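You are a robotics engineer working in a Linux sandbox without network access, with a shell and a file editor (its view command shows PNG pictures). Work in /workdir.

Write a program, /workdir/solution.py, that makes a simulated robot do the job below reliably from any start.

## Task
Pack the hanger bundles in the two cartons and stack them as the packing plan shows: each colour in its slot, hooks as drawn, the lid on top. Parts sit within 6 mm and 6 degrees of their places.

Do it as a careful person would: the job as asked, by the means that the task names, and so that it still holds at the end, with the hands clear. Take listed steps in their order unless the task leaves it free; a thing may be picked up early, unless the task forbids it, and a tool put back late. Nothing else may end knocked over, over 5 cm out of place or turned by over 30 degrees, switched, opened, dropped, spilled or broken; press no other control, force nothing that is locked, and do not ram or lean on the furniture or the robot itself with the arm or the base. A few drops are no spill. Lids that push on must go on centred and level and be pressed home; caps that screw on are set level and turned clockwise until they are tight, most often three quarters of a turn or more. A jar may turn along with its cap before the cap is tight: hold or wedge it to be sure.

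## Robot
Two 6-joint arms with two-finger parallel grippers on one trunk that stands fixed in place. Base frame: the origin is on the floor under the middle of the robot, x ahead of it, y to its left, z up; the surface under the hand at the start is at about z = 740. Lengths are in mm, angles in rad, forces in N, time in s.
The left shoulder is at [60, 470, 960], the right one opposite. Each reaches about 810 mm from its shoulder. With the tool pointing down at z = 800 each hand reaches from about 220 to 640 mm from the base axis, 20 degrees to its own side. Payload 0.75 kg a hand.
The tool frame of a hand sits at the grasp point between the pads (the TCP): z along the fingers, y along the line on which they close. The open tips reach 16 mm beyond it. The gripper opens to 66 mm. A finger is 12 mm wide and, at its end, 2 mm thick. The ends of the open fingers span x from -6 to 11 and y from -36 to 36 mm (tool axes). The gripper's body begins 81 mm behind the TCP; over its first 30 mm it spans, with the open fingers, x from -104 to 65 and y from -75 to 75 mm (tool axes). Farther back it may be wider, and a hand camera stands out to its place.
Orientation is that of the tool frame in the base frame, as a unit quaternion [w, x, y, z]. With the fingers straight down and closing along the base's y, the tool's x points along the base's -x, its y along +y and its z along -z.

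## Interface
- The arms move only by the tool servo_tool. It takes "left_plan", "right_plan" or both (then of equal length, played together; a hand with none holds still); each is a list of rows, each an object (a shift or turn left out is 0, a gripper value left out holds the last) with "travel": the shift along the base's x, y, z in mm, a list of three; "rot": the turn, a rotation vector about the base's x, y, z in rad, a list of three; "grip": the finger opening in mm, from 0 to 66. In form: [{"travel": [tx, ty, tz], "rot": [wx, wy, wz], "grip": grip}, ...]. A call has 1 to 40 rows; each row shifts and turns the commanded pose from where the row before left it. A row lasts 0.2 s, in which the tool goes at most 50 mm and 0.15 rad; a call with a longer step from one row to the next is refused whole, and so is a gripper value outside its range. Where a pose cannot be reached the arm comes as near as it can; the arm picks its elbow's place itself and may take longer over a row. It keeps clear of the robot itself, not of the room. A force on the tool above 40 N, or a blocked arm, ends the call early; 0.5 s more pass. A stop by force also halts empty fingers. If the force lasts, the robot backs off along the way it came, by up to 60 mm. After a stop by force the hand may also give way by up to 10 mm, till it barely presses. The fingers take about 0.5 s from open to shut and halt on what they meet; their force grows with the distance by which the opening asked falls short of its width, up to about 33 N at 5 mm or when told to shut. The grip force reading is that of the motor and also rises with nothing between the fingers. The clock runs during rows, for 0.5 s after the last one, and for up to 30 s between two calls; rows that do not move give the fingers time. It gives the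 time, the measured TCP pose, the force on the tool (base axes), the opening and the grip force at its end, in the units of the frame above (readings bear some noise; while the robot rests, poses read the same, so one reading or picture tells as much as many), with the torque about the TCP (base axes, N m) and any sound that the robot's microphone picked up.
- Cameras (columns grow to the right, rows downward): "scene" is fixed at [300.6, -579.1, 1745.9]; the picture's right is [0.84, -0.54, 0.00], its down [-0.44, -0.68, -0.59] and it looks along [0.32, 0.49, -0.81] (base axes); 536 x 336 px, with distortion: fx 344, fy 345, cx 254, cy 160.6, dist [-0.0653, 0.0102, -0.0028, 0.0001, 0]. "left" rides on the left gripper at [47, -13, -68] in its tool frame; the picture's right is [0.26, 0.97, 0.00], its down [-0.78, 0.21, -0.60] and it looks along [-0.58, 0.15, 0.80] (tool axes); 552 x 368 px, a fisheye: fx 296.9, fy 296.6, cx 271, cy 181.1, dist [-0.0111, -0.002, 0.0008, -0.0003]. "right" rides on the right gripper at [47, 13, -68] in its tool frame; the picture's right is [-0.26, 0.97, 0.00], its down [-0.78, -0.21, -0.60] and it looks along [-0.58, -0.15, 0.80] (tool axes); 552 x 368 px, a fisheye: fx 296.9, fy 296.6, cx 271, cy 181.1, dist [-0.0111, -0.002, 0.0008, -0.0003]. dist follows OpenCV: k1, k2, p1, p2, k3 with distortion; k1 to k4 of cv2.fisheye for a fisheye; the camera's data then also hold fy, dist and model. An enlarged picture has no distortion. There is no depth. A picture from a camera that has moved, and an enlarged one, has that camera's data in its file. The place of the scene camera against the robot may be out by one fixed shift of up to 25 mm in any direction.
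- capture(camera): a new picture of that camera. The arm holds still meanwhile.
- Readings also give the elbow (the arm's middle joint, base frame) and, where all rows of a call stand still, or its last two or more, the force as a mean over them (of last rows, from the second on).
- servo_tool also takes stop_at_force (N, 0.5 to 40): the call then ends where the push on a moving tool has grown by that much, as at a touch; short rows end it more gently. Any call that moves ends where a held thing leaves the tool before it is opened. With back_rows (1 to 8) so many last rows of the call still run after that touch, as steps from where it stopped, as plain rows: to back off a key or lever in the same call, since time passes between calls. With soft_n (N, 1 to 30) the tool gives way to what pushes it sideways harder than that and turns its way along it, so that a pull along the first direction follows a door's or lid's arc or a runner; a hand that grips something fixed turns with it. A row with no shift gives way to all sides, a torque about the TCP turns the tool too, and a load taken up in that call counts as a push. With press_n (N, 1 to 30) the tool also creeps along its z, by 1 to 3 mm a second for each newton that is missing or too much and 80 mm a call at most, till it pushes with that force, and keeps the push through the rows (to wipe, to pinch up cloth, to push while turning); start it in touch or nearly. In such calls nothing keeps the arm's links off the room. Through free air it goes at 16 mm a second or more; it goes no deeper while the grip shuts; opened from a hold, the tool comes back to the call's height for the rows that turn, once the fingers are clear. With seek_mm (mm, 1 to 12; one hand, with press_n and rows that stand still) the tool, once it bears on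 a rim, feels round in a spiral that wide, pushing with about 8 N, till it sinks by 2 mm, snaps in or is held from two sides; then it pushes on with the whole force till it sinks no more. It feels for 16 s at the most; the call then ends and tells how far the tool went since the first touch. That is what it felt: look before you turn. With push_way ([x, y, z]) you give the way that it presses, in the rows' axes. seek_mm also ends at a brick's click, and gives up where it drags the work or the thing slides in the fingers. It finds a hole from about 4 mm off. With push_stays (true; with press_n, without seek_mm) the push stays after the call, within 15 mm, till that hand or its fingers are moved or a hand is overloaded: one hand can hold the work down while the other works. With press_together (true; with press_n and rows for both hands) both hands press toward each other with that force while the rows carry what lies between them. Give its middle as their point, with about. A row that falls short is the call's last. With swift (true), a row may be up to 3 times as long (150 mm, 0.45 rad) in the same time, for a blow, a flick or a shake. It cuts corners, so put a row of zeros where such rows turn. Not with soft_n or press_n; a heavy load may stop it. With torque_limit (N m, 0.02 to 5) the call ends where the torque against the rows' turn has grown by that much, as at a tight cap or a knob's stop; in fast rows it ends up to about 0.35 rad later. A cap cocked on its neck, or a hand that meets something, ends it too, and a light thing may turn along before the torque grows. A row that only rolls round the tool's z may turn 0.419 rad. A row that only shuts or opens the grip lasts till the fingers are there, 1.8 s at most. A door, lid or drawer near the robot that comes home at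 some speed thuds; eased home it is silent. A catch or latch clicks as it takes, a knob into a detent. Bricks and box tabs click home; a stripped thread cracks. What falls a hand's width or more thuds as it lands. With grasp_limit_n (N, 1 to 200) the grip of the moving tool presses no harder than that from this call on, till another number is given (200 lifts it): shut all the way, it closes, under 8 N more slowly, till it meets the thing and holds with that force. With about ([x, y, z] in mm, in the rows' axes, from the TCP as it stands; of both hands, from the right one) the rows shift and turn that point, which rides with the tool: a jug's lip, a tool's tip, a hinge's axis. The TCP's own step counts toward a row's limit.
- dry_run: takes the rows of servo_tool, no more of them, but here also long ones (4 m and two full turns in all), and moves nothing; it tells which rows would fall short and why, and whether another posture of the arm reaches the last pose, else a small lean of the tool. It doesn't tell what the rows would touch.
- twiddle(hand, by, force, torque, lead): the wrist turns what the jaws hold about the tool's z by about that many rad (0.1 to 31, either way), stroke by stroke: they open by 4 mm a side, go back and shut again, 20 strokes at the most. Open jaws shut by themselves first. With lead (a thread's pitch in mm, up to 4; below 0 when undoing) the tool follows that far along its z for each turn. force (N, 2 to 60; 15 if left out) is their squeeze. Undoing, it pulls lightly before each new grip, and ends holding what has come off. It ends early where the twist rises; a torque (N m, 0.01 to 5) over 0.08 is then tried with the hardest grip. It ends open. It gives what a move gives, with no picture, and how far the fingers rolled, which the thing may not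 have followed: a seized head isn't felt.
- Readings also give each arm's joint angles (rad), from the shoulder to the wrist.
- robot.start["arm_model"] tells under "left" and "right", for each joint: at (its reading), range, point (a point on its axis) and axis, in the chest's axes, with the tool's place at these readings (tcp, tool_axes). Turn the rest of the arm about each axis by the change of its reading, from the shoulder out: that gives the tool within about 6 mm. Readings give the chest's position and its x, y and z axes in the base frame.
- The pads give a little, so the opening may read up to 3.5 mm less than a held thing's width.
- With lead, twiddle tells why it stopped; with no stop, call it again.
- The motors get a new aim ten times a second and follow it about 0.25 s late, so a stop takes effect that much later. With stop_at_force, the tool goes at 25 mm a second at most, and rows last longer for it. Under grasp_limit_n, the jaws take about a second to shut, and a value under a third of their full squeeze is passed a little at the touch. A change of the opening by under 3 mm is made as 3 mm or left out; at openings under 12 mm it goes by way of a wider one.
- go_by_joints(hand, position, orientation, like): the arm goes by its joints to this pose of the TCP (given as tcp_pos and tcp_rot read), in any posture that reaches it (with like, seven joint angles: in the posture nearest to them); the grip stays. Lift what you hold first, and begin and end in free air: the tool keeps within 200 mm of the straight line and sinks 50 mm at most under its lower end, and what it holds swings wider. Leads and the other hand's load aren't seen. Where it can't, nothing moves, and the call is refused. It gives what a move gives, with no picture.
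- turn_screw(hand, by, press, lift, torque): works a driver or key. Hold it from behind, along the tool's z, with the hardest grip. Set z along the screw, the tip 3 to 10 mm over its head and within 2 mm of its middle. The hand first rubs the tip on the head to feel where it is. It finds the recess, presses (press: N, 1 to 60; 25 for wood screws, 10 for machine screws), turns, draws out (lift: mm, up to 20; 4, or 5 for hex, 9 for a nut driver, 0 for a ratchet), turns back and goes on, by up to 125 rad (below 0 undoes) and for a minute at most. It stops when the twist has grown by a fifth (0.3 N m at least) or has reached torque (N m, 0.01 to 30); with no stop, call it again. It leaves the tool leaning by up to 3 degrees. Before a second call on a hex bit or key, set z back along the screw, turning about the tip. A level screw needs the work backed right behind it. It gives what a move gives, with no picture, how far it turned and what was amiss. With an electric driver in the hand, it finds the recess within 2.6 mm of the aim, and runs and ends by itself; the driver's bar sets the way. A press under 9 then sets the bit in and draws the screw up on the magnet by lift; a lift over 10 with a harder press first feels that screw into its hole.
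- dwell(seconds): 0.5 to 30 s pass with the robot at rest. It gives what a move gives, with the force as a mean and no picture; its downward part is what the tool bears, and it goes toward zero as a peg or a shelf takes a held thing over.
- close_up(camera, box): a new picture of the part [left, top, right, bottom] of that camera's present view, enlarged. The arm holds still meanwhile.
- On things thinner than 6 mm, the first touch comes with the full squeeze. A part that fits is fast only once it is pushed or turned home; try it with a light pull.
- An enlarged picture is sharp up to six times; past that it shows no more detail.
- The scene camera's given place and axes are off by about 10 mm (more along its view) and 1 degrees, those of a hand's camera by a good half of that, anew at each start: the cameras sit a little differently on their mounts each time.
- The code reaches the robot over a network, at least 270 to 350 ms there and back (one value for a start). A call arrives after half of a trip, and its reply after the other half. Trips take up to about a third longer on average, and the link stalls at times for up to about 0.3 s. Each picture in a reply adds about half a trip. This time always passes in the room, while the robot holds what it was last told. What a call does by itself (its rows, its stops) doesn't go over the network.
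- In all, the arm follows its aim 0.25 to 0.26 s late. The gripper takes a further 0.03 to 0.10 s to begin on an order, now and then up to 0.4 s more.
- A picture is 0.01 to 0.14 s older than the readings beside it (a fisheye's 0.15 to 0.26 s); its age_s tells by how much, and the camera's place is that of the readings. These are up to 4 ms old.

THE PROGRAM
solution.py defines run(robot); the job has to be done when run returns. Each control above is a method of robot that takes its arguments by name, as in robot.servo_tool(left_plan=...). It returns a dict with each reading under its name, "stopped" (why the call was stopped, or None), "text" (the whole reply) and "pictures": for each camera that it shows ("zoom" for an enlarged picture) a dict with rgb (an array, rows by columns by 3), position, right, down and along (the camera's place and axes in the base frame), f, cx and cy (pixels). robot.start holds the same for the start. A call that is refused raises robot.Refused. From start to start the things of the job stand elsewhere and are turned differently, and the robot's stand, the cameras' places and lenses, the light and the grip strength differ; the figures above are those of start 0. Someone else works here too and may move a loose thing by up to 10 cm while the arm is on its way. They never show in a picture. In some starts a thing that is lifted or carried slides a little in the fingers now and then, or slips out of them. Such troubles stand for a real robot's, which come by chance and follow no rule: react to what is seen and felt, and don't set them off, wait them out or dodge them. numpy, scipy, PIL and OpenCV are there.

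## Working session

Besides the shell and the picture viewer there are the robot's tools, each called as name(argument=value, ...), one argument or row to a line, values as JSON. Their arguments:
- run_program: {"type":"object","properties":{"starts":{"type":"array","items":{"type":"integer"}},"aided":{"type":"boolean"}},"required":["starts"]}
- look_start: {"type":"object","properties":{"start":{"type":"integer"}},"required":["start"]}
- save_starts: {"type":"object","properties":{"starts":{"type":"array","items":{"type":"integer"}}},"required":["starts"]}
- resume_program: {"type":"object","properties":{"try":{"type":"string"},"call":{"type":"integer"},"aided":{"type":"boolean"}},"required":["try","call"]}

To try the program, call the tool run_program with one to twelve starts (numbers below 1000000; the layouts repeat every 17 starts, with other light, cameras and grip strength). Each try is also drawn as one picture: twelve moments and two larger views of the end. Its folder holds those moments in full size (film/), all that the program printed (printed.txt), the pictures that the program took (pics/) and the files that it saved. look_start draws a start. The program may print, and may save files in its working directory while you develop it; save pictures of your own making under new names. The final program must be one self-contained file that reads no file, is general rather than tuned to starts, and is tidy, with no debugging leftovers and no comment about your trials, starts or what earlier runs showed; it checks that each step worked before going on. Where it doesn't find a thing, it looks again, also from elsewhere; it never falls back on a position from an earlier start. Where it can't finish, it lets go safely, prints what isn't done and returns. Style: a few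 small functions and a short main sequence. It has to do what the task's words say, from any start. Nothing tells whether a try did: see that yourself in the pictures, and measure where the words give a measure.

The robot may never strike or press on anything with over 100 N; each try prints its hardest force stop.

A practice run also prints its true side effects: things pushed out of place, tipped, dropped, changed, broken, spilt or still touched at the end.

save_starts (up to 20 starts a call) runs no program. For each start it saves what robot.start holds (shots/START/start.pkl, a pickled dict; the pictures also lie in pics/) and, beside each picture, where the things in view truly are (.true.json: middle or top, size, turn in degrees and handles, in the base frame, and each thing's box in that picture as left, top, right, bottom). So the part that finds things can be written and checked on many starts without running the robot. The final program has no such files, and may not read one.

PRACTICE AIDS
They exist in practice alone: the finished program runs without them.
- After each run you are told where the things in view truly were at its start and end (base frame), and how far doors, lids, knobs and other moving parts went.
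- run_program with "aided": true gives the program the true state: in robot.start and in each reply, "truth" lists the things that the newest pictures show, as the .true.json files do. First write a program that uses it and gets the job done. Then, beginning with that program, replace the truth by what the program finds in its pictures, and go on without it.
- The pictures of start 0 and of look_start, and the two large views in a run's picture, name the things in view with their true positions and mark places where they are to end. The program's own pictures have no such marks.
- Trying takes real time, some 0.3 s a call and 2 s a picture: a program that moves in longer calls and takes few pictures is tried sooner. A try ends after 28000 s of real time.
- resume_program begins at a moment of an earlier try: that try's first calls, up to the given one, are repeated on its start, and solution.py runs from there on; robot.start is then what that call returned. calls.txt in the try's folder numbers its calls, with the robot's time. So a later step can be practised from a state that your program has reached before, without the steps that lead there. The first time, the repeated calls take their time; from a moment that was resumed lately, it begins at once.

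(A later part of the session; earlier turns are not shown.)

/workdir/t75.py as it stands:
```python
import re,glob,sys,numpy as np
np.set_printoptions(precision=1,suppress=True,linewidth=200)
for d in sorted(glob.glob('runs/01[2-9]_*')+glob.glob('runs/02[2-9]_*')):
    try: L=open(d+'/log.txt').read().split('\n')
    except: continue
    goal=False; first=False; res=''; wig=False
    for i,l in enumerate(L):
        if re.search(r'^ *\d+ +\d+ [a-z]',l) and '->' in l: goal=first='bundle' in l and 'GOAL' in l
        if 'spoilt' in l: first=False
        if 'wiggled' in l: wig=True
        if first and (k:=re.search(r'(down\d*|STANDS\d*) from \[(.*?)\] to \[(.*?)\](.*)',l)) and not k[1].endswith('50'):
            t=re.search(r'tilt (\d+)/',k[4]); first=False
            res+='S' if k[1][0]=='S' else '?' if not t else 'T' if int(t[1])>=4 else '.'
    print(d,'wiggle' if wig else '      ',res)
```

run_program(
  starts=[57,59,60,61,62,63,65,66],
  aided=true,
)

```text
start 57: the program ran to its end; ended at 1428 s after 741 calls; force stops 2, the hardest at 40 N; side effects: none; picture: runs/025_start57/film.png
truly, at the start (base frame, mm): yellow banded carton middle [537.0, 116.0, 816.0], turned -14.0 degrees; green banded carton middle [755.0, -236.0, 816.0], turned -59.0 degrees; carton lid middle [705.0, 433.0, 765.0], turned -91.0 degrees; gold hanger bundle middle [409.0, -195.0, 808.0], turned -96.0 degrees; gold hanger bundle middle [427.0, 415.0, 808.0], turned -97.0 degrees; white hanger bundle middle [495.0, -205.0, 808.0], turned -96.0 degrees; white hanger bundle middle [514.0, 404.0, 808.0], turned 83.0 degrees; pink hanger bundle middle [370.0, 422.0, 808.0], turned -97.0 degrees; blue hanger bundle middle [351.0, -189.0, 808.0],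 turned -96.0 degrees; blue hanger bundle middle [466.0, -202.0, 808.0], turned -96.0 degrees; white hanger bundle middle [456.0, 411.0, 808.0], turned -97.0 degrees; pink hanger bundle middle [524.0, -208.0, 808.0], turned -96.0 degrees; pink hanger bundle middle [543.0, 400.0, 808.0], turned -97.0 degrees; gold hanger bundle middle [399.0, 418.0, 808.0], turned 83.0 degrees; gold hanger bundle middle [438.0, -198.0, 808.0], turned 84.0 degrees; blue hanger bundle middle [485.0, 408.0, 808.0], turned -97.0 degrees
truly, at the end (base frame, mm): yellow banded carton middle [413.0, 107.0, 816.0], turned -96.0 degrees; green banded carton middle [413.0, 107.0, 960.0], turned -96.0 degrees; carton lid middle [413.0, 105.0, 1039.0], turned -96.0 degrees; bundle holder middle [456.0, 411.0, 766.0], turned -97.0 degrees
the blue bundle has slid in the fingers: trying again
the right arm was stopped: stopped in row 5 (right hand): the force on the tool passed its limit at 40 N (the readings are from after the stop); the commanded pose is now the measured one: trying again
the lower carton is not seen where it should be: trying again
the white bundle has slid in the fingers: trying again
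the lid is not seen where it should be: trying again
done

start 59: the program ran to its end; ended at 1179 s after 575 calls; force stops 0; side effects: none; picture: runs/025_start59/film.png
truly, at the start (base frame, mm): yellow banded carton middle [412.0, -53.0, 816.0], turned -73.0 degrees; green banded carton middle [756.0, -164.0, 816.0], turned -84.0 degrees; carton lid middle [599.0, 335.0, 765.0], turned -79.0 degrees; gold hanger bundle middle [363.0, -388.0, 808.0], turned -98.0 degrees; gold hanger bundle middle [307.0, 301.0, 808.0], turned -96.0 degrees; white hanger bundle middle [449.0, -400.0, 808.0], turned -98.0 degrees; white hanger bundle middle [393.0, 291.0, 808.0], turned 84.0 degrees; pink hanger bundle middle [249.0, 308.0, 808.0], turned -96.0 degrees; blue hanger bundle middle [305.0, -380.0, 808.0], turned -98.0 degrees; blue hanger bundle middle [420.0, -396.0, 808.0], turned -98.0 degrees; white hanger bundle middle [335.0, 298.0, 808.0], turned -96.0 degrees; pink hanger bundle middle [477.0, -404.0, 808.0], turned -98.0 degrees; pink hanger bundle middle [422.0, 288.0, 808.0], turned -96.0 degrees; gold hanger bundle middle [278.0, 304.0, 808.0], turned 84.0 degrees; gold hanger bundle middle [391.0, -392.0, 808.0], turned 82.0 degrees; blue hanger bundle middle [364.0, 295.0, 808.0], turned -96.0 degrees
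truly, at the end (base frame, mm): yellow banded carton middle [310.0, -4.0, 816.0], turned 91.0 degrees; green banded carton middle [309.0, -5.0, 960.0], turned 91.0 degrees; carton lid middle [310.0, -4.0, 1039.0], turned -89.0 degrees; bundle holder middle [391.0, -392.0, 766.0], turned -98.0 degrees; bundle holder middle [335.0, 298.0, 766.0], turned -96.0 degrees
done

start 60: the program ran to its end; ended at 762 s after 391 calls; force stops 0; side effects: none; picture: runs/025_start60/film.png
truly, at the start (base frame, mm): yellow banded carton middle [572.0, -22.0, 816.0], turned -165.0 degrees; green banded carton middle [704.0, -401.0, 816.0], turned -81.0 degrees; carton lid middle [694.0, 310.0, 765.0], turned -91.0 degrees; gold hanger bundle middle [422.0, -299.0, 808.0], turned -92.0 degrees; gold hanger bundle middle [419.0, 275.0, 808.0], turned -96.0 degrees; white hanger bundle middle [509.0, -302.0, 808.0], turned -92.0 degrees; white hanger bundle middle [506.0, 266.0, 808.0], turned 84.0 degrees; pink hanger bundle middle [361.0, 281.0, 808.0], turned -96.0 degrees; blue hanger bundle middle [364.0, -297.0, 808.0], turned -92.0 degrees; blue hanger bundle middle [480.0, -301.0, 808.0], turned -92.0 degrees; white hanger bundle middle [448.0, 272.0, 808.0], turned -96.0 degrees; pink hanger bundle middle [538.0, -303.0, 808.0], turned -92.0 degrees; pink hanger bundle middle [534.0, 263.0, 808.0], turned -96.0 degrees; gold hanger bundle middle [390.0, 278.0, 808.0], turned 84.0 degrees; gold hanger bundle middle [451.0, -300.0, 808.0], turned 88.0 degrees; blue hanger bundle middle [477.0, 269.0, 808.0], turned -96.0 degrees
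truly, at the end (base frame, mm): yellow banded carton middle [427.0, -6.0, 816.0], turned -94.0 degrees; green banded carton middle [427.0, -5.0, 960.0], turned -94.0 degrees; carton lid middle [694.0, 310.0, 765.0], turned -91.0 degrees; gold hanger bundle middle [419.0, 275.0, 808.0], turned -96.0 degrees; white hanger bundle middle [506.0, 266.0, 808.0], turned 84.0 degrees; pink hanger bundle middle [361.0, 281.0, 808.0], turned -96.0 degrees; white hanger bundle middle [448.0, 272.0, 808.0], turned -96.0 degrees; pink hanger bundle middle [534.0, 263.0, 808.0], turned -96.0 degrees; gold hanger bundle middle [390.0, 278.0, 808.0], turned 84.0 degrees; blue hanger bundle middle [477.0, 269.0, 808.0], turned -96.0 degrees
the blue bundle does not go in: trying again
no way to move the white bundle: trying again
no way to move the white bundle: trying again
no way to move the white bundle: trying again
no way to move the white bundle: trying again
no way to move the white bundle: trying again
no way to move the white bundle: trying again
no way to move the white bundle: trying again
no way to move the white bundle: trying again
no way to move the white bundle: trying again
no way to move the white bundle: trying again
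TROUBLE the white bundle is not in its place

start 61: the program ran to its end; ended at 1208 s after 623 calls; force stops 0; side effects: none; picture: runs/025_start61/film.png
truly, at the start (base frame, mm): yellow banded carton middle [601.0, 156.0, 816.0], turned -177.0 degrees; green banded carton middle [650.0, -288.0, 816.0], turned -113.0 degrees; carton lid middle [574.0, 460.0, 765.0], turned -89.0 degrees; gold hanger bundle middle [339.0, -177.0, 808.0], turned -98.0 degrees; gold hanger bundle middle [317.0, 417.0, 808.0], turned -91.0 degrees; white hanger bundle middle [425.0, -189.0, 808.0], turned -98.0 degrees; white hanger bundle middle [404.0, 416.0, 808.0], turned 89.0 degrees; pink hanger bundle middle [259.0, 418.0, 808.0], turned -91.0 degrees; blue hanger bundle middle [281.0, -169.0, 808.0], turned -98.0 degrees; blue hanger bundle middle [396.0, -185.0, 808.0], turned -98.0 degrees; white hanger bundle middle [346.0, 417.0, 808.0], turned -91.0 degrees; pink hanger bundle middle [453.0, -194.0, 808.0], turned -98.0 degrees; pink hanger bundle middle [433.0, 416.0, 808.0], turned -91.0 degrees; gold hanger bundle middle [288.0, 417.0, 808.0], turned 89.0 degrees; gold hanger bundle middle [367.0, -181.0, 808.0], turned 82.0 degrees; blue hanger bundle middle [375.0, 417.0, 808.0], turned -91.0 degrees
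truly, at the end (base frame, mm): yellow banded carton middle [341.0, 118.0, 816.0], turned -98.0 degrees; green banded carton middle [341.0, 118.0, 960.0], turned -98.0 degrees; carton lid middle [339.0, 119.0, 1039.0], turned 82.0 degrees; bundle holder middle [346.0, 417.0, 766.0], turned -91.0 degrees
the pink bundle has slid in the fingers: trying again
the gold bundle is not seen where it should be: trying again
done

start 62: the program ran to its end; ended at 1130 s after 590 calls; force stops 0; side effects: none; picture: runs/025_start62/film.png
truly, at the start (base frame, mm): yellow banded carton middle [497.0, 29.0, 816.0], turned 169.0 degrees; green banded carton middle [777.0, -282.0, 816.0], turned -97.0 degrees; carton lid middle [632.0, 384.0, 765.0], turned -90.0 degrees; gold hanger bundle middle [347.0, -346.0, 808.0], turned -89.0 degrees; gold hanger bundle middle [370.0, 353.0, 808.0], turned -87.0 degrees; white hanger bundle middle [434.0, -345.0, 808.0], turned -89.0 degrees; white hanger bundle middle [457.0, 358.0, 808.0], turned 93.0 degrees; pink hanger bundle middle [312.0, 350.0, 808.0], turned -87.0 degrees; blue hanger bundle middle [289.0, -346.0, 808.0], turned -89.0 degrees; blue hanger bundle middle [405.0, -345.0, 808.0], turned -89.0 degrees; white hanger bundle middle [399.0, 354.0, 808.0], turned -87.0 degrees; pink hanger bundle middle [463.0, -345.0, 808.0], turned -89.0 degrees; pink hanger bundle middle [486.0, 359.0, 808.0], turned -87.0 degrees; gold hanger bundle middle [341.0, 351.0, 808.0], turned 93.0 degrees; gold hanger bundle middle [376.0, -346.0, 808.0], turned 91.0 degrees; blue hanger bundle middle [428.0, 356.0, 808.0], turned -87.0 degrees
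truly, at the end (base frame, mm): yellow banded carton middle [348.0, 48.0, 816.0], turned 90.0 degrees; green banded carton middle [349.0, 49.0, 960.0], turned 90.0 degrees; carton lid middle [350.0, 50.0, 1039.0], turned -90.0 degrees; bundle holder middle [399.0, 354.0, 766.0], turned -87.0 degrees; bundle holder middle [376.0, -346.0, 766.0], turned -89.0 degrees
the white bundle has slid in the fingers: trying again
the upper carton is not seen where it should be: trying again
done

start 63: the program ran to its end; ended at 975 s after 530 calls; force stops 0; side effects: none; picture: runs/025_start63/film.png
truly, at the start (base frame, mm): yellow banded carton middle [566.0, 101.0, 816.0], turned 80.0 degrees; green banded carton middle [668.0, -238.0, 816.0], turned -60.0 degrees; carton lid middle [606.0, 447.0, 765.0], turned -84.0 degrees; gold hanger bundle middle [346.0, -233.0, 808.0], turned -98.0 degrees; gold hanger bundle middle [328.0, 404.0, 808.0], turned -84.0 degrees; white hanger bundle middle [432.0, -246.0, 808.0], turned -98.0 degrees; white hanger bundle middle [414.0, 413.0, 808.0], turned 96.0 degrees; pink hanger bundle middle [270.0, 397.0, 808.0], turned -84.0 degrees; blue hanger bundle middle [288.0, -225.0, 808.0], turned -98.0 degrees; blue hanger bundle middle [403.0, -242.0, 808.0], turned -98.0 degrees; white hanger bundle middle [357.0, 407.0, 808.0], turned -84.0 degrees; pink hanger bundle middle [461.0, -250.0, 808.0], turned -98.0 degrees; pink hanger bundle middle [443.0, 416.0, 808.0], turned -84.0 degrees; gold hanger bundle middle [299.0, 401.0, 808.0], turned 96.0 degrees; gold hanger bundle middle [375.0, -237.0, 808.0], turned 82.0 degrees; blue hanger bundle middle [386.0, 410.0, 808.0], turned -84.0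 degrees
truly, at the end (base frame, mm): yellow banded carton middle [327.0, 65.0, 816.0], turned -89.0 degrees; green banded carton middle [328.0, 65.0, 960.0], turned -89.0 degrees; carton lid middle [327.0, 67.0, 1039.0], turned -90.0 degrees; bundle holder middle [357.0, 407.0, 766.0], turned -84.0 degrees
the white bundle has slid in the fingers: trying again
done

start 65: the program ran to its end; ended at 1029 s after 537 calls; force stops 0; side effects: none; picture: runs/025_start65/film.png
truly, at the start (base frame, mm): yellow banded carton middle [517.0, 49.0, 816.0], turned -5.0 degrees; green banded carton middle [706.0, -291.0, 816.0], turned 129.0 degrees; carton lid middle [648.0, 386.0, 765.0], turned -88.0 degrees; gold hanger bundle middle [370.0, -300.0, 808.0], turned -94.0 degrees; gold hanger bundle middle [374.0, 407.0, 808.0], turned -97.0 degrees; white hanger bundle middle [457.0, -306.0, 808.0], turned -94.0 degrees; white hanger bundle middle [461.0, 397.0, 808.0], turned 83.0 degrees; pink hanger bundle middle [317.0, 414.0, 808.0], turned -97.0 degrees; blue hanger bundle middle [312.0, -296.0, 808.0], turned -94.0 degrees; blue hanger bundle middle [428.0, -304.0, 808.0], turned -94.0 degrees; white hanger bundle middle [403.0, 404.0, 808.0], turned -97.0 degrees; pink hanger bundle middle [486.0, -308.0, 808.0], turned -94.0 degrees; pink hanger bundle middle [489.0, 394.0, 808.0], turned -97.0 degrees; gold hanger bundle middle [345.0, 411.0, 808.0], turned 83.0 degrees; gold hanger bundle middle [399.0, -302.0, 808.0], turned 86.0 degrees; blue hanger bundle middle [432.0, 401.0, 808.0], turned -97.0 degrees
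truly, at the end (base frame, mm): yellow banded carton middle [363.0, 26.0, 816.0], turned -90.0 degrees; green banded carton middle [363.0, 27.0, 960.0], turned -90.0 degrees; carton lid middle [362.0, 26.0, 1039.0], turned -90.0 degrees; bundle holder middle [403.0, 404.0, 766.0], turned -97.0 degrees; bundle holder middle [399.0, -302.0, 766.0], turned -94.0 degrees
the gold bundle is not seen where it should be: trying again
done

start 66: the program ran to its end; ended at 1157 s after 592 calls; force stops 1, the hardest at 41 N; side effects: none; picture: runs/025_start66/film.png
truly, at the start (base frame, mm): yellow banded carton middle [424.0, -28.0, 816.0], turned -36.0 degrees; green banded carton middle [626.0, -378.0, 816.0], turned -92.0 degrees; carton lid middle [597.0, 305.0, 765.0], turned -91.0 degrees; gold hanger bundle middle [307.0, -337.0, 808.0], turned -90.0 degrees; gold hanger bundle middle [321.0, 295.0, 808.0], turned -80.0 degrees; white hanger bundle middle [394.0, -337.0, 808.0], turned -90.0 degrees; white hanger bundle middle [407.0, 310.0, 808.0], turned 100.0 degrees; pink hanger bundle middle [264.0, 285.0, 808.0], turned -80.0 degrees; blue hanger bundle middle [249.0, -337.0, 808.0], turned -90.0 degrees; blue hanger bundle middle [365.0, -337.0, 808.0], turned -90.0 degrees; white hanger bundle middle [350.0, 300.0, 808.0], turned -80.0 degrees; pink hanger bundle middle [423.0, -336.0, 808.0], turned -90.0 degrees; pink hanger bundle middle [435.0, 315.0, 808.0], turned -80.0 degrees; gold hanger bundle middle [292.0, 290.0, 808.0], turned 100.0 degrees; gold hanger bundle middle [336.0, -337.0, 808.0], turned 90.0 degrees; blue hanger bundle middle [378.0, 305.0, 808.0], turned -80.0 degrees
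truly, at the end (base frame, mm): yellow banded carton middle [272.0, 10.0, 816.0], turned 93.0 degrees; green banded carton middle [273.0, 10.0, 960.0], turned 93.0 degrees; carton lid middle [274.0, 10.0, 1039.0], turned -87.0 degrees; bundle holder middle [336.0, -337.0, 766.0], turned -90.0 degrees; bundle holder middle [350.0, 300.0, 766.0], turned -80.0 degrees
the blue bundle has slid in the fingers: trying again
the right arm was stopped: stopped in row 33 (right hand): the force on the tool passed its limit at 41 N (the readings are from after the stop); the commanded pose is now the measured one: trying again
done
```

```bash
cd /workdir && for s in 57 59 60 61 62 63 65 66; do echo "== $s"; grep -E 'BAD|SURVEY|!!|TROUBLE|DONE' runs/025_start$s/log.txt | cut -c1-190 | uniq -f2 | head -40; done; python3 t75.py 'runs/025_*' 2>&1 | tail -5
```

```text
== 57
 69  175 SURVEY views [17, 10] worst 1.7 bad 0 plan True hooks {0: 17} cpu 29
132  294   !! SLID 81/83p2 76/91 77/96 !66/63(w13.6) err [-6.2 2.6 2.3] yaw -2.1 tilt 9/0.5 low 777/794
132  294   !! NOT IN
140  311 !!! ASIDE the blue bundle has slid in the fingers err [-1.5 -0.5 1.0] yaw 0.8 tilt 10/9.6 low 896/904
143  316   !! SLID 86/74p4 !51/73p-2(w13.0) err [3.1 -0.6 4.2] yaw 1.4 tilt 3/0.3 low 890/889
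163  356 !!! RECOVER the blue bundle has slid in the fingers widths [66.0, 0.0]
171  368   !! SLID !67/81p-4(w14.3) err [-2.5 1.3 0.3] yaw 0.2 tilt 1/0.8 low 883/883
213  447   !! SLID 81/88p-2 74/94 73/93 !86/92(w13.6) err [0.4 0.0 -0.9] yaw 0.0 tilt 0/0.4 low 793/794
213  447   !! NOT IN
282  575   !! SLID 76/83p2 56/92 63/93 !64/82(w13.6) unlisted?
282  575   !! NOT IN
384  759 !!! ASIDE the right arm was stopped: stopped in row 5 (right hand): the force on the tool passed its limit at 40 N (the readings are from after the stop); the commanded pose is now 
401  781 !!! RECOVER the right arm was stopped: stopped in row 5 (right hand): the force on the tool passed its limit at 40 N (the readings are from after the stop); the commanded pose is no
423  820 !!! ASIDE the lower carton is not seen where it should be err [-1.7 2.5 0.1] yaw -0.0 tilt 3/3.5 low 900/899
434  833 !!! RECOVER the lower carton is not seen where it should be widths [66.0, 26.4]
479  940   !! SLID 71/88p2 !68/84p-2(w13.6) err [0.6 -0.0 -0.2] yaw 0.3 tilt 0/0.1 low 1053/1054
586 1143   !! SLID 98/98 !49/82p4(w13.0) err [-3.1 0.9 3.6] yaw -0.0 tilt 1/0.4 low 1053/1052
614 1201   !! SLID 95/96 !39/81p4(w12.8) err [-3.2 0.2 3.0] yaw 0.1 tilt 1/0.2 low 1054/1054
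641 1252   !! SLID !39/73p2(w15.0) err [-0.6 1.1 -6.4] yaw 0.2 tilt 1/0.3 low 802/812
651 1281 !!! ASIDE the white bundle has slid in the fingers err [0.1 0.4 -1.4] yaw 0.2 tilt 2/1.7 low 1043/1046
666 1310 !!! RECOVER the white bundle has slid in the fingers widths [0.0, 65.6]
698 1365 !!! ASIDE the lid is not seen where it should be err [-0.0 -3.5 1.1] yaw 4.9 tilt 1/0.4 low 813/813
716 1390 !!! RECOVER the lid is not seen where it should be widths [32.8, 65.6]
740 1427 DONE
== 59
 66  169 SURVEY views [15, 11] worst 1.1 bad 0 plan True hooks {0: 13} cpu 24
104  247   !! SLID 84/93 81/90 83/92 !78/96p-2(w13.6) err [-0.8 0.3 -0.0] yaw -0.7 tilt 1/0.1 low 790/792
104  247   !! NOT IN
167  372   !! SLID 92/94 85/92p2 86/90 !87/77(w13.9) unlisted?
167  372   !! NOT IN
206  451   !! SLID 95/94 82/91 85/94 !89/90(w13.9) err [-1.0 0.4 -1.5] yaw 0.4 tilt 1/0.1 low 789/792
206  451   !! NOT IN
358  735   !! SLID 72/84p2 !49/89 err [0.2 -0.7 0.8] yaw -0.0 tilt 0/0.5 low 1051/1051
371  768   !! SLID 90/72 !84/70p-4 err [-1.6 0.1 0.2] yaw -0.7 tilt 1/0.4 low 937/938
371  768   !! NOT IN
432  902   !! SLID 66/85 51/86p2 87/91 !92/84(w13.6) err [0.1 -0.6 0.1] yaw 0.3 tilt 1/0.2 low 936/937
432  902   !! NOT IN
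574 1179 DONE
== 60
 54  138 SURVEY views [10, 12] worst 1.8 bad 0 plan True hooks {0: 19} cpu 29
 92  201   !! SLID 86/92 86/92 81/96 !54/57p-4(w13.6) err [-3.8 4.3 1.4] yaw -1.1 tilt 4/0.3 low 785/791
 92  201   !! NOT IN
108  239   !! STANDS19 from [0.5 3.0 6.6] to [-1.9 1.2 5.8 0.2 0.3 -0.0] w 13.6 f [16.7, 13.3, -1.0] err [-0.1 1.3 0.4] yaw 0.4 tilt 1/0.4 low 796/797
108  239   !! NOT IN 71/82 85/89
125  277   !! STANDS19 from [3.7 0.6 10.1] to [-2.1 -0.2 7.3 0.2 0.3 0.0] w 13.6 f [11.3, 9.0, -2.9] err [-0.9 0.9 0.3] yaw -0.7 tilt 0/0.3 low 798/798
125  277   !! NOT IN 77/92p-2 75/97
126  281 !!! ASIDE the blue bundle does not go in err [0.2 0.6 0.9] yaw -0.6 tilt 1/0.5 low 913/912
148  334 !!! RECOVER the blue bundle does not go in widths [66.1, 0.0]
166  370   !! SLID 91/95 64/85 89/95 !50/38p-12(w13.6) err [-1.9 3.9 1.7] yaw -2.0 tilt 5/0.2 low 786/791
166  370   !! NOT IN
219  466   !! SLID !93/91(w13.6) err [0.6 0.8 0.3] yaw -0.4 tilt 0/0.5 low 886/886
282  573   !! SLID 89/88 92/92 95/97 !84/96(w13.3) unlisted?
282  573   !! NOT IN
390  759 !! no way for white bundle
390  759 !! no way for pink bundle
390  759 !! no way for gold bundle
390  759 !! no way for white bundle
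390  759 !! no way for blue bundle
390  759 !! no way for pink bundle
390  759 !!! RECOVER no way to move the white bundle widths [66.1, 25.5]
390  759 !! no way for white bundle
390  759 !! no way for pink bundle
390  759 !! no way for gold bundle
390  759 !! no way for white bundle
390  759 !! no way for blue bundle
390  759 !! no way for pink bundle
390  759 !!! RECOVER no way to move the white bundle widths [66.1, 25.5]
390  759 !! no way for white bundle
390  759 !! no way for pink bundle
390  759 !! no way for gold bundle
390  759 !! no way for white bundle
390  759 !! no way for blue bundle
390  759 !! no way for pink bundle
390  759 !!! RECOVER no way to move the white bundle widths [66.1, 25.5]
390  759 !! no way for white bundle
390  759 !! no way for pink bundle
390  759 !! no way for gold bundle
390  759 !! no way for white bundle
390  759 !! no way for blue bundle
== 61
 55  142 SURVEY views [14, 10] worst 1.9 bad 0 plan True hooks {0: 19} cpu 17
 94  218   !! SLID 76/92 !49/89 err [-1.0 -0.5 0.1] yaw 0.1 tilt 0/0.2 low 909/909
147  314   !! SLID !33/55p6(w14.8) err [-1.5 0.6 -4.0] yaw 0.2 tilt 1/0.7 low 881/886
155  332 !!! ASIDE the pink bundle has slid in the fingers err [-0.2 1.1 -1.2] yaw 0.5 tilt 0/1.0 low 905/906
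172  362 !!! RECOVER the pink bundle has slid in the fingers widths [65.5, 0.0]
231  459   !! SLID 87/93 !84/93(w14.4) unlisted?
349  684   !! SLID !79/86p-2(w13.3) err [-0.5 -0.6 0.8] yaw -0.3 tilt 0/0.4 low 886/886
407  796   !! SLID 73/87p-2 75/79p2 !47/71p6(w13.0) err [-2.3 0.3 3.6] yaw -0.0 tilt 0/0.6 low 963/960
407  796   !! NOT IN
418  827   over |l +upp 1.00/114 v[12.8 0.9] |r +upp 0.90/209 +gol 0.46/103 v[3.1 0.6] |r +upp 0.95/155 -gol 0.12/23! v[3.0 0.5] |r +upp 0.74/107 -gol 0.14/26!! v[3.0 0.5] |s +upp 0.98/185 -
418  827 !!! ASIDE the gold bundle is not seen where it should be err [5.8 -0.3 2.2] yaw 0.3 tilt 1/6.3 low 1054/1047
441  865 !!! RECOVER the gold bundle is not seen where it should be widths [0.0, 65.5]
508  989   !! SLID 92/93p2 91/93 95/97 !45/85(w13.0) err [-1.0 0.5 4.1] yaw 0.2 tilt 0/0.4 low 940/936
508  989   !! NOT IN
543 1059   !! SLID 94/93 86/93 !59/89p-2(w13.0) err [-1.6 0.7 4.0] yaw -0.1 tilt 0/0.2 low 963/959
543 1059   !! NOT IN
622 1208 DONE
== 62
 61  147 SURVEY views [13, 14] worst 1.0 bad 0 plan True hooks {0: 18} cpu 16
 98  208   !! SLID 78/73 !60/64p-6(w13.2) err [-1.2 -0.2 1.5] yaw -0.4 tilt 1/0.5 low 910/909
175  343   !! SLID !51/78p6(w14.8) err [1.9 -0.4 -4.8] yaw -0.5 tilt 2/0.6 low 875/884
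183  365 !!! ASIDE the white bundle has slid in the fingers err [-0.8 -0.7 0.7] yaw 0.3 tilt 2/1.4 low 899/901
198  395 !!! RECOVER the white bundle has slid in the fingers widths [65.6, 0.0]
228  446   !! SLID !59/90p2(w12.8) err [-0.6 0.7 3.9] yaw 0.2 tilt 0/0.2 low 813/810
290  570   !! SLID 89/95 72/83 85/96 !50/88p-4(w12.8) err [-0.1 -0.4 2.7] yaw 0.0 tilt 1/0.2 low 792/792
290  570   !! NOT IN
347  673   before |r v[2.1] |s -upp 0.18/45! v[3.6] |l -upp 0.14/51!! v[6.2] |l -upp 0.24/176!!! v[10.8]
347  673 !!! RECOVER the upper carton is not seen where it should be widths [65.6, 29.6]
347  673 !!! lose upper carton
465  897   !! SLID 91/84 86/69 92/84 !46/72p2(w12.8) err [1.3 -0.3 3.4] yaw -0.1 tilt 1/0.1 low 941/938
465  897   !! NOT IN
517 1004   !! SLID 82/94 !43/80p-2(w12.8) err [0.9 -1.1 4.6] yaw -0.3 tilt 1/0.3 low 1055/1053
589 1130 DONE
== 63
 59  154 SURVEY views [15, 11] worst 1.1 bad 0 plan True hooks {0: 13} cpu 13
141  289   !! SLID !62/79p-2(w12.9) err [3.6 0.9 3.6] yaw 0.2 tilt 2/0.5 low 886/886
172  343   !! SLID !37/45p6(w15.0) err [-2.5 1.7 -4.4] yaw 0.1 tilt 2/0.5 low 800/810
180  362 !!! ASIDE the white bundle has slid in the fingers err [-0.5 -0.3 -0.9] yaw -0.3 tilt 2/2.1 low 901/904
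197  391 !!! RECOVER the white bundle has slid in the fingers widths [65.5, 0.0]
281  532   !! SLID 93/96 !45/85p-2(w12.9) err [0.4 -0.0 3.4] yaw 0.4 tilt 1/0.1 low 913/911
458  850   !! SLID 92/96 !59/89p4(w12.9) err [-0.9 -0.4 4.9] yaw -0.0 tilt 1/0.3 low 1060/1056
529  975 DONE
== 65
 60  151 SURVEY views [15, 11] worst 1.0 bad 0 plan True hooks {0: 21} cpu 16
311  602   !! SLID 91/94 !55/80p6(w12.8) err [-6.1 0.1 2.9] yaw 0.5 tilt 5/1.0 low 1042/1049
368  713   !! SLID 86/82p2 !34/51p4(w12.8) err [-4.7 0.3 3.6] yaw -0.2 tilt 2/0.4 low 1052/1053
377  734   over |l +upp 1.00/126 v[12.8 0.9] |r +upp 0.91/221 +gol 0.47/107 v[3.2 0.6] |r +upp 0.91/253 -gol 0.14/30! v[3.1 0.5] |r +upp 0.91/220 -gol 0.12/24!! v[3.1 0.5] |s +upp 0.95/180 +
379  737   !! STANDS50 from [0.3 1.0 1.4] to [-0.1 -12.0 56.5 0.6 -1.2 -0.1] w 12.8 f [8.2, -5.2, 6.5] err [7.0 -1.6 5.5] yaw -1.0 tilt 6/1.3 low 1006/1013
379  737   !! NOT IN
391  763   !! STANDS50 from [0.3 1.2 1.4] to [-2.1 -10.8 60.2 0.9 -1.0 0.2] w 12.8 f [7.2, -4.4, 7.9] err [7.6 -1.7 2.5] yaw -0.2 tilt 1/1.4 low 1020/1017
391  763   !! NOT IN 72/79p-2
404  790 !!! ASIDE the gold bundle is not seen where it should be err [9.2 -1.1 2.0] yaw 1.0 tilt 3/2.3 low 1044/1044
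423  823 !!! RECOVER the gold bundle is not seen where it should be widths [0.0, 66.0]
536 1028 DONE
== 66
 59  142 SURVEY views [11, 14] worst 1.3 bad 0 plan True hooks {0: 23} cpu 22
113  238   !! SLID !50/87p2(w13.0) err [-0.3 -0.7 4.4] yaw -0.6 tilt 0/0.6 low 888/883
214  430   !! SLID 93/93p2 !50/56p-14(w13.7) err [0.9 3.5 1.6] yaw 0.1 tilt 3/0.4 low 911/910
240  476   !! SLID !59/87p6(w14.8) err [-7.1 0.6 -3.8] yaw -0.5 tilt 8/0.5 low 789/809
248  498 !!! ASIDE the blue bundle has slid in the fingers err [-1.4 0.2 0.4] yaw 0.9 tilt 8/7.0 low 890/899
265  529 !!! RECOVER the blue bundle has slid in the fingers widths [65.9, 0.0]
302  594 !!! ASIDE the right arm was stopped: stopped in row 33 (right hand): the force on the tool passed its limit at 41 N (the readings are from after the stop); the commanded pose is now
302  594 !!! RECOVER the right arm was stopped: stopped in row 33 (right hand): the force on the tool passed its limit at 41 N (the readings are from after the stop); the commanded pose is n
304  598 !!! lose upper carton
329  646   over |r -upp 0.57/30 v[12.0 2.1] |s -low 0.13/14! +upp 0.98/245 v[1.9 3.6] |l -low 0.10/19!! +upp 0.85/249 v[1.2 6.2] |l -low 0.43/97!! +upp 0.65/126 v[0.9 10.8] |l +low 0.83/110 
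361  714   !! SLID 94/93 76/84p-2 94/87 !41/67p-4(w13.0) err [2.9 0.0 5.0] yaw 0.2 tilt 1/0.2 low 938/935
361  714   !! NOT IN
428  852   !! STANDS19 from [0.9 1.0 7.9] to [-1.1 -8.2 10.5 -0.7 1.3 0.9] w 13.3 f [5.5, 1.6, 18.0] err [-0.3 4.9 1.2] yaw -2.8 tilt 6/1.5 low 940/944
428  852   !! NOT IN 95/83p-2 70/74p2 89/80
535 1050   !! SLID 95/98 !88/91(w14.0) err [-0.0 -0.2 -1.8] yaw -0.8 tilt 0/0.3 low 1053/1056
545 1074   !! SLID !93/90(w13.7) err [0.8 -0.5 0.7] yaw -0.0 tilt 0/0.0 low 959/959
545 1074   !! NOT IN
591 1156 DONE
runs/025_start61 wiggle .....?..........
runs/025_start62 wiggle ..?............
runs/025_start63 wiggle .....?.........
runs/025_start65 wiggle ....?..........
runs/025_start66 wiggle ..?.......S....
```

```bash
cd /workdir && cat lg.sh; grep -vE '^ *[0-9]+ +[0-9]+ +(\||try)' runs/025_start60/log.txt | awk '$1>=55 && $1<=170' | cut -c1-210; echo ...; awk '$1>=335 && $1<=390' runs/025_start60/log.txt | head -24 | cut -c1-210
```

```text
#!/bin/bash
# lg.sh run from to : compact log
awk -v a=${2:-0} -v b=${3:-99999} '$1+0>=a && $1+0<=b' $1/log.txt | sed 's/ at \[.*-> / /; s/  */ /g; s/ aside 0//; s/ roll 0//' | cut -c1-${4:-190}
 56  146   before |r +low 0.75/77 v[1.0]
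 56  146       lower moved [0.0 0.0 0.3 -0.0 0.0 -0.1] err [-1.5 0.0 -0.0] yaw 0.1 tilt 0/0.0 low 740/740
 58  148   near |r +low 0.68/58 v[1.3]
 58  148       lower moved [-0.5 -0.4 0.2 -0.0 -0.1 0.2] err [-0.4 0.9 -0.2] yaw -0.2 tilt 0/0.1 low 740/740
 63  152   held |r +low 0.78/35 v[4.3] |s +low 0.81/181 v[1.1]
 63  152       lower moved [3.6 0.0 -3.6 0.0 -1.5 0.1] err [-1.0 -0.8 1.1] yaw 0.4 tilt 2/1.9 low 763/761
 66  157   over |r +low 0.67/31 v[4.8] |s +low 0.98/87 v[1.0]
 66  157       lower moved [-0.1 -1.7 -1.8 -0.2 -0.1 -0.0] err [0.2 1.0 0.8] yaw 0.0 tilt 0/0.3 low 826/825
 71  164   down19 from [0.7 0.4 1.7] to [-0.4 0.1 0.7 -0.0 -0.1 0.1] w 4.5 f [2.4, 1.6, 1.8] err [-0.2 1.8 0.3] yaw 0.0 tilt 0/0.1 low 741/740
 74  168   after |r +low 0.77/99 v[1.0]
 74  168       lower moved [1.1 1.5 -0.2 0.0 -0.1 0.0] err [-0.3 -0.0 0.2] yaw 0.1 tilt 0/0.1 low 740/740
 74  168 blue bundle: right tilt 28 roll 0 at [ 4. -0.] from [ 479. -304.] -> GOAL [479. -18. 791. -90.] aside -49
 84  183   over |r +low 0.98/103 v[1.0]
 84  183       lower moved [-0.5 -0.4 0.0 0.0 0.1 0.0] err [0.4 0.6 0.1] yaw 0.2 tilt 0/0.0 low 740/740
 84  183   over w 14.0 err [0.1 0.4 0.8] yaw -0.4 tilt 1/0.6 low 906/907
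 90  200   wiggled() to [1.8 -2.7 -5.2 -0.4 -0.3 -0.1] f [-2.6, -2.9, -0.9] err [-2.3 2.8 0.9] yaw -1.8 tilt 4/0.4 low 789/794
 91  201   down19 from [1.8 2.9 5.6] to [1.2 -1.1 0.2 -0.2 -0.2 0.2] w 13.6 f [-11.5, -11.0, -2.2] err [-2.8 3.3 1.4] yaw -1.1 tilt 4/0.3 low 785/791
 92  201   !! SLID 86/92 86/92 81/96 !54/57p-4(w13.6) err [-3.8 4.3 1.4] yaw -1.1 tilt 4/0.3 low 785/791
 92  201   !! NOT IN
100  218   over |r -low 0.19/31! v[12.9 3.6] |l +low 0.94/299 +blu 0.73/160 v[1.7 0.9] |l +low 0.96/277 +blu 0.65/162 v[1.0 0.7]
100  218       blue  moved [-6.9 5.1 7.7 3.2 3.3 -1.4] err [-0.3 0.7 0.7] yaw -0.3 tilt 6/5.4 low 914/918
100  218       lower moved [-3.3 4.9 0.4 -0.0 0.0 -1.1] err [1.0 1.5 -0.3] yaw 0.4 tilt 0/0.0 low 740/740
100  218   over w 13.6 err [-0.3 0.7 0.7] yaw -0.3 tilt 6/5.4 low 914/918
107  237   wiggled() to [0.5 -2.6 -5.9 -0.7 -0.5 -0.2] f [6.1, 5.1, -0.1] err [-0.6 1.1 0.2] yaw -0.4 tilt 0/0.9 low 794/794
108  239   !! STANDS19 from [0.5 3.0 6.6] to [-1.9 1.2 5.8 0.2 0.3 -0.0] w 13.6 f [16.7, 13.3, -1.0] err [-0.1 1.3 0.4] yaw 0.4 tilt 1/0.4 low 796/797
108  239   !! NOT IN 71/82 85/89
116  255   over |r +low 1.00/116 v[12.8 0.9] |l +low 0.99/254 +blu 0.80/181 v[1.3 0.7] |l +low 0.94/228 +blu 0.72/190 v[1.0 0.6]
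116  255       blue  moved [-2.0 0.6 6.8 1.0 0.8 0.5] err [-0.3 0.5 0.7] yaw -0.1 tilt 2/1.9 low 919/919
116  255       lower moved [-0.6 1.6 -0.4 0.0 -0.1 -0.0] err [0.0 0.7 0.2] yaw 0.4 tilt 0/0.0 low 740/740
116  255   over w 13.6 err [-0.3 0.5 0.7] yaw -0.1 tilt 2/1.9 low 919/919
124  276   wiggled() to [3.7 -0.5 -9.1 -0.6 -0.7 0.1] f [0.9, 0.9, -1.7] err [-0.5 1.4 0.8] yaw -0.7 tilt 1/1.0 low 789/790
125  277   !! STANDS19 from [3.7 0.6 10.1] to [-2.1 -0.2 7.3 0.2 0.3 0.0] w 13.6 f [11.3, 9.0, -2.9] err [-0.9 0.9 0.3] yaw -0.7 tilt 0/0.3 low 798/798
125  277   !! NOT IN 77/92p-2 75/97
126  281 !!! ASIDE the blue bundle does not go in err [0.2 0.6 0.9] yaw -0.6 tilt 1/0.5 low 913/912
134  310   over |r v[12.8] |l +blu 0.81/163 v[1.2]
134  310       blue  moved [-0.1 3.4 -3.9 1.3 -0.1 0.1] err [0.4 -0.7 0.0] yaw -0.8 tilt 1/1.3 low 885/885
134  310   over w 13.6 err [0.4 -0.7 0.0] yaw -0.8 tilt 1/1.3 low 885/885
139  323   wiggled() to [0.8 0.3 -1.6 -0.0 0.1 0.1] f [1.3, 1.9, 0.7] err [0.1 -0.3 0.1] yaw 0.2 tilt 1/0.1 low 784/784
141  326   down19 from [0.8 0.4 1.8] to [-0.8 0.0 -0.5 -0.1 0.2 0.0] w 13.6 f [1.6, 1.6, 1.1] err [0.7 -1.2 -0.1] yaw -0.7 tilt 1/0.2 low 746/747
142  326   in 72/90 97/97 87/95
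148  334   after 2 calls err [-1.0 -1.1 0.4] yaw -0.7 tilt 0/0.0 low 744/744
148  334 !!! RECOVER the blue bundle does not go in widths [66.1, 0.0]
149  336 blue bundle: right tilt 28 roll 0 at [ 4. -0.] from [ 478. -304.] -> GOAL [484. -15. 791. -92.] aside -49
159  352   over |r +low 0.97/104 v[1.0]
159  352       lower moved [-0.4 1.7 0.2 -0.0 0.1 -0.3] err [0.2 0.7 -0.0] yaw -0.2 tilt 0/0.0 low 740/740
159  352   over w 14.0 err [-0.5 -0.0 0.5] yaw -0.5 tilt 0/0.4 low 908/908
164  368   wiggled() to [-0.3 -1.5 -3.9 -0.1 0.0 0.1] f [-1.6, -1.2, -1.6] err [-1.9 4.8 1.4] yaw -1.3 tilt 4/0.1 low 792/796
165  370   down19 from [0.3 1.5 3.9] to [0.4 0.6 -0.2 -0.0 0.2 -0.2] w 13.6 f [3.5, 4.2, 1.3] err [-1.9 3.9 1.7] yaw -2.0 tilt 5/0.2 low 786/791
166  370   !! SLID 91/95 64/85 89/95 !50/38p-12(w13.6) err [-1.9 3.9 1.7] yaw -2.0 tilt 5/0.2 low 786/791
166  370   !! NOT IN
...
337  667   over |r +low 0.78/108 v[0.9]
337  667       lower moved [-0.3 0.5 -0.2 -0.0 -0.0 -0.0] err [-0.2 0.6 0.1] yaw 0.6 tilt 0/0.0 low 740/740
337  667   over w 13.6 err [-0.2 0.6 0.9] yaw -0.2 tilt 0/0.3 low 910/910
344  683   wiggled() to [-1.6 -2.0 -1.7 -0.0 -0.0 0.0] f [0.4, -0.2, -0.8] err [-0.6 1.3 0.3] yaw -0.4 tilt 1/0.1 low 798/798
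345  684   down19 from [1.6 2.0 1.7] to [-2.7 -0.8 2.4 0.0 0.4 -0.0] w 13.6 f [0.0, 2.1, 1.4] err [-0.2 2.2 1.2] yaw -0.4 tilt 1/0.4 low 793/793
346  684   in 87/95 79/93 84/97 82/86
347  684   bottom |r +low 0.65/30 v[1.5]
347  684       lower moved [-0.1 -0.8 0.4 0.0 0.0 -0.1] err [-0.2 1.5 -0.2] yaw 0.6 tilt 0/0.0 low 740/740
352  691   after 2 calls err [-2.4 3.3 0.3] yaw -0.4 tilt 0/0.0 low 753/753
352  691 upper carton: right tilt 18 roll 0 at [ -8. -90.] from [ 702. -404.] -> GOAL [423. -10. 883. -95.] aside 0
354  697   before |r +upp 0.77/112 v[0.9]
354  697       upper moved [0.3 -0.4 0.4 -0.0 0.0 -0.1] err [0.3 1.1 -0.0] yaw 0.2 tilt 0/0.0 low 740/740
356  700   near |r +upp 0.67/83 v[1.3]
356  700       upper moved [-0.1 0.2 0.1 -0.0 0.0 0.2] err [0.3 0.7 -0.1] yaw -0.1 tilt 0/0.1 low 740/740
366  711   held |r +upp 0.82/31 v[5.3] |s +upp 0.96/290 v[1.3]
366  711       upper moved [-0.7 -1.9 -1.3 -0.8 -0.1 -0.1] err [1.2 1.7 1.2] yaw 0.4 tilt 1/1.0 low 773/772
374  730   over |r +low 0.86/30 v[10.9 1.6] |s +upp 1.00/144 v[2.1 1.6] |l +upp 0.69/157 +low 0.89/233 v[1.0 0.9] |l +upp 0.82/162 +low 0.84/196 v[0.8 0.7]
374  730       upper moved [0.7 -2.2 0.5 -0.5 0.3 0.1] err [-1.0 0.6 0.6] yaw 0.6 tilt 0/0.6 low 910/909
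374  730       lower moved [-0.7 0.1 -0.3 0.1 -0.0 0.3] err [0.4 1.2 0.3] yaw 0.4 tilt 0/0.1 low 740/739
381  739   down19 from [0.7 0.5 0.8] to [0.2 0.7 1.3 0.0 -0.0 -0.2] w 4.5 f [5.6, 5.6, 8.6] err [-0.6 0.6 0.0] yaw 0.6 tilt 0/0.1 low 884/884
390  759   after |r +upp 0.78/90 v[2.6 2.1] |s +upp 1.00/135 v[1.3 2.1] |l +upp 0.87/258 -low 0.56/74 v[0.8 3.6] |l +upp 0.93/297 +low 0.85/90 v[0.7 1.1]
390  759       upper moved [-0.8 0.7 -0.3 -0.1 0.1 0.1] err [0.3 0.6 0.6] yaw 0.3 tilt 0/0.0 low 884/883
390  759       lower moved [-0.0 -0.4 0.4 -0.1 0.0 -0.3] err [0.5 1.5 -0.1] yaw 0.7 tilt 0/0.0 low 740/740
390  759 !! no way for white bundle
```

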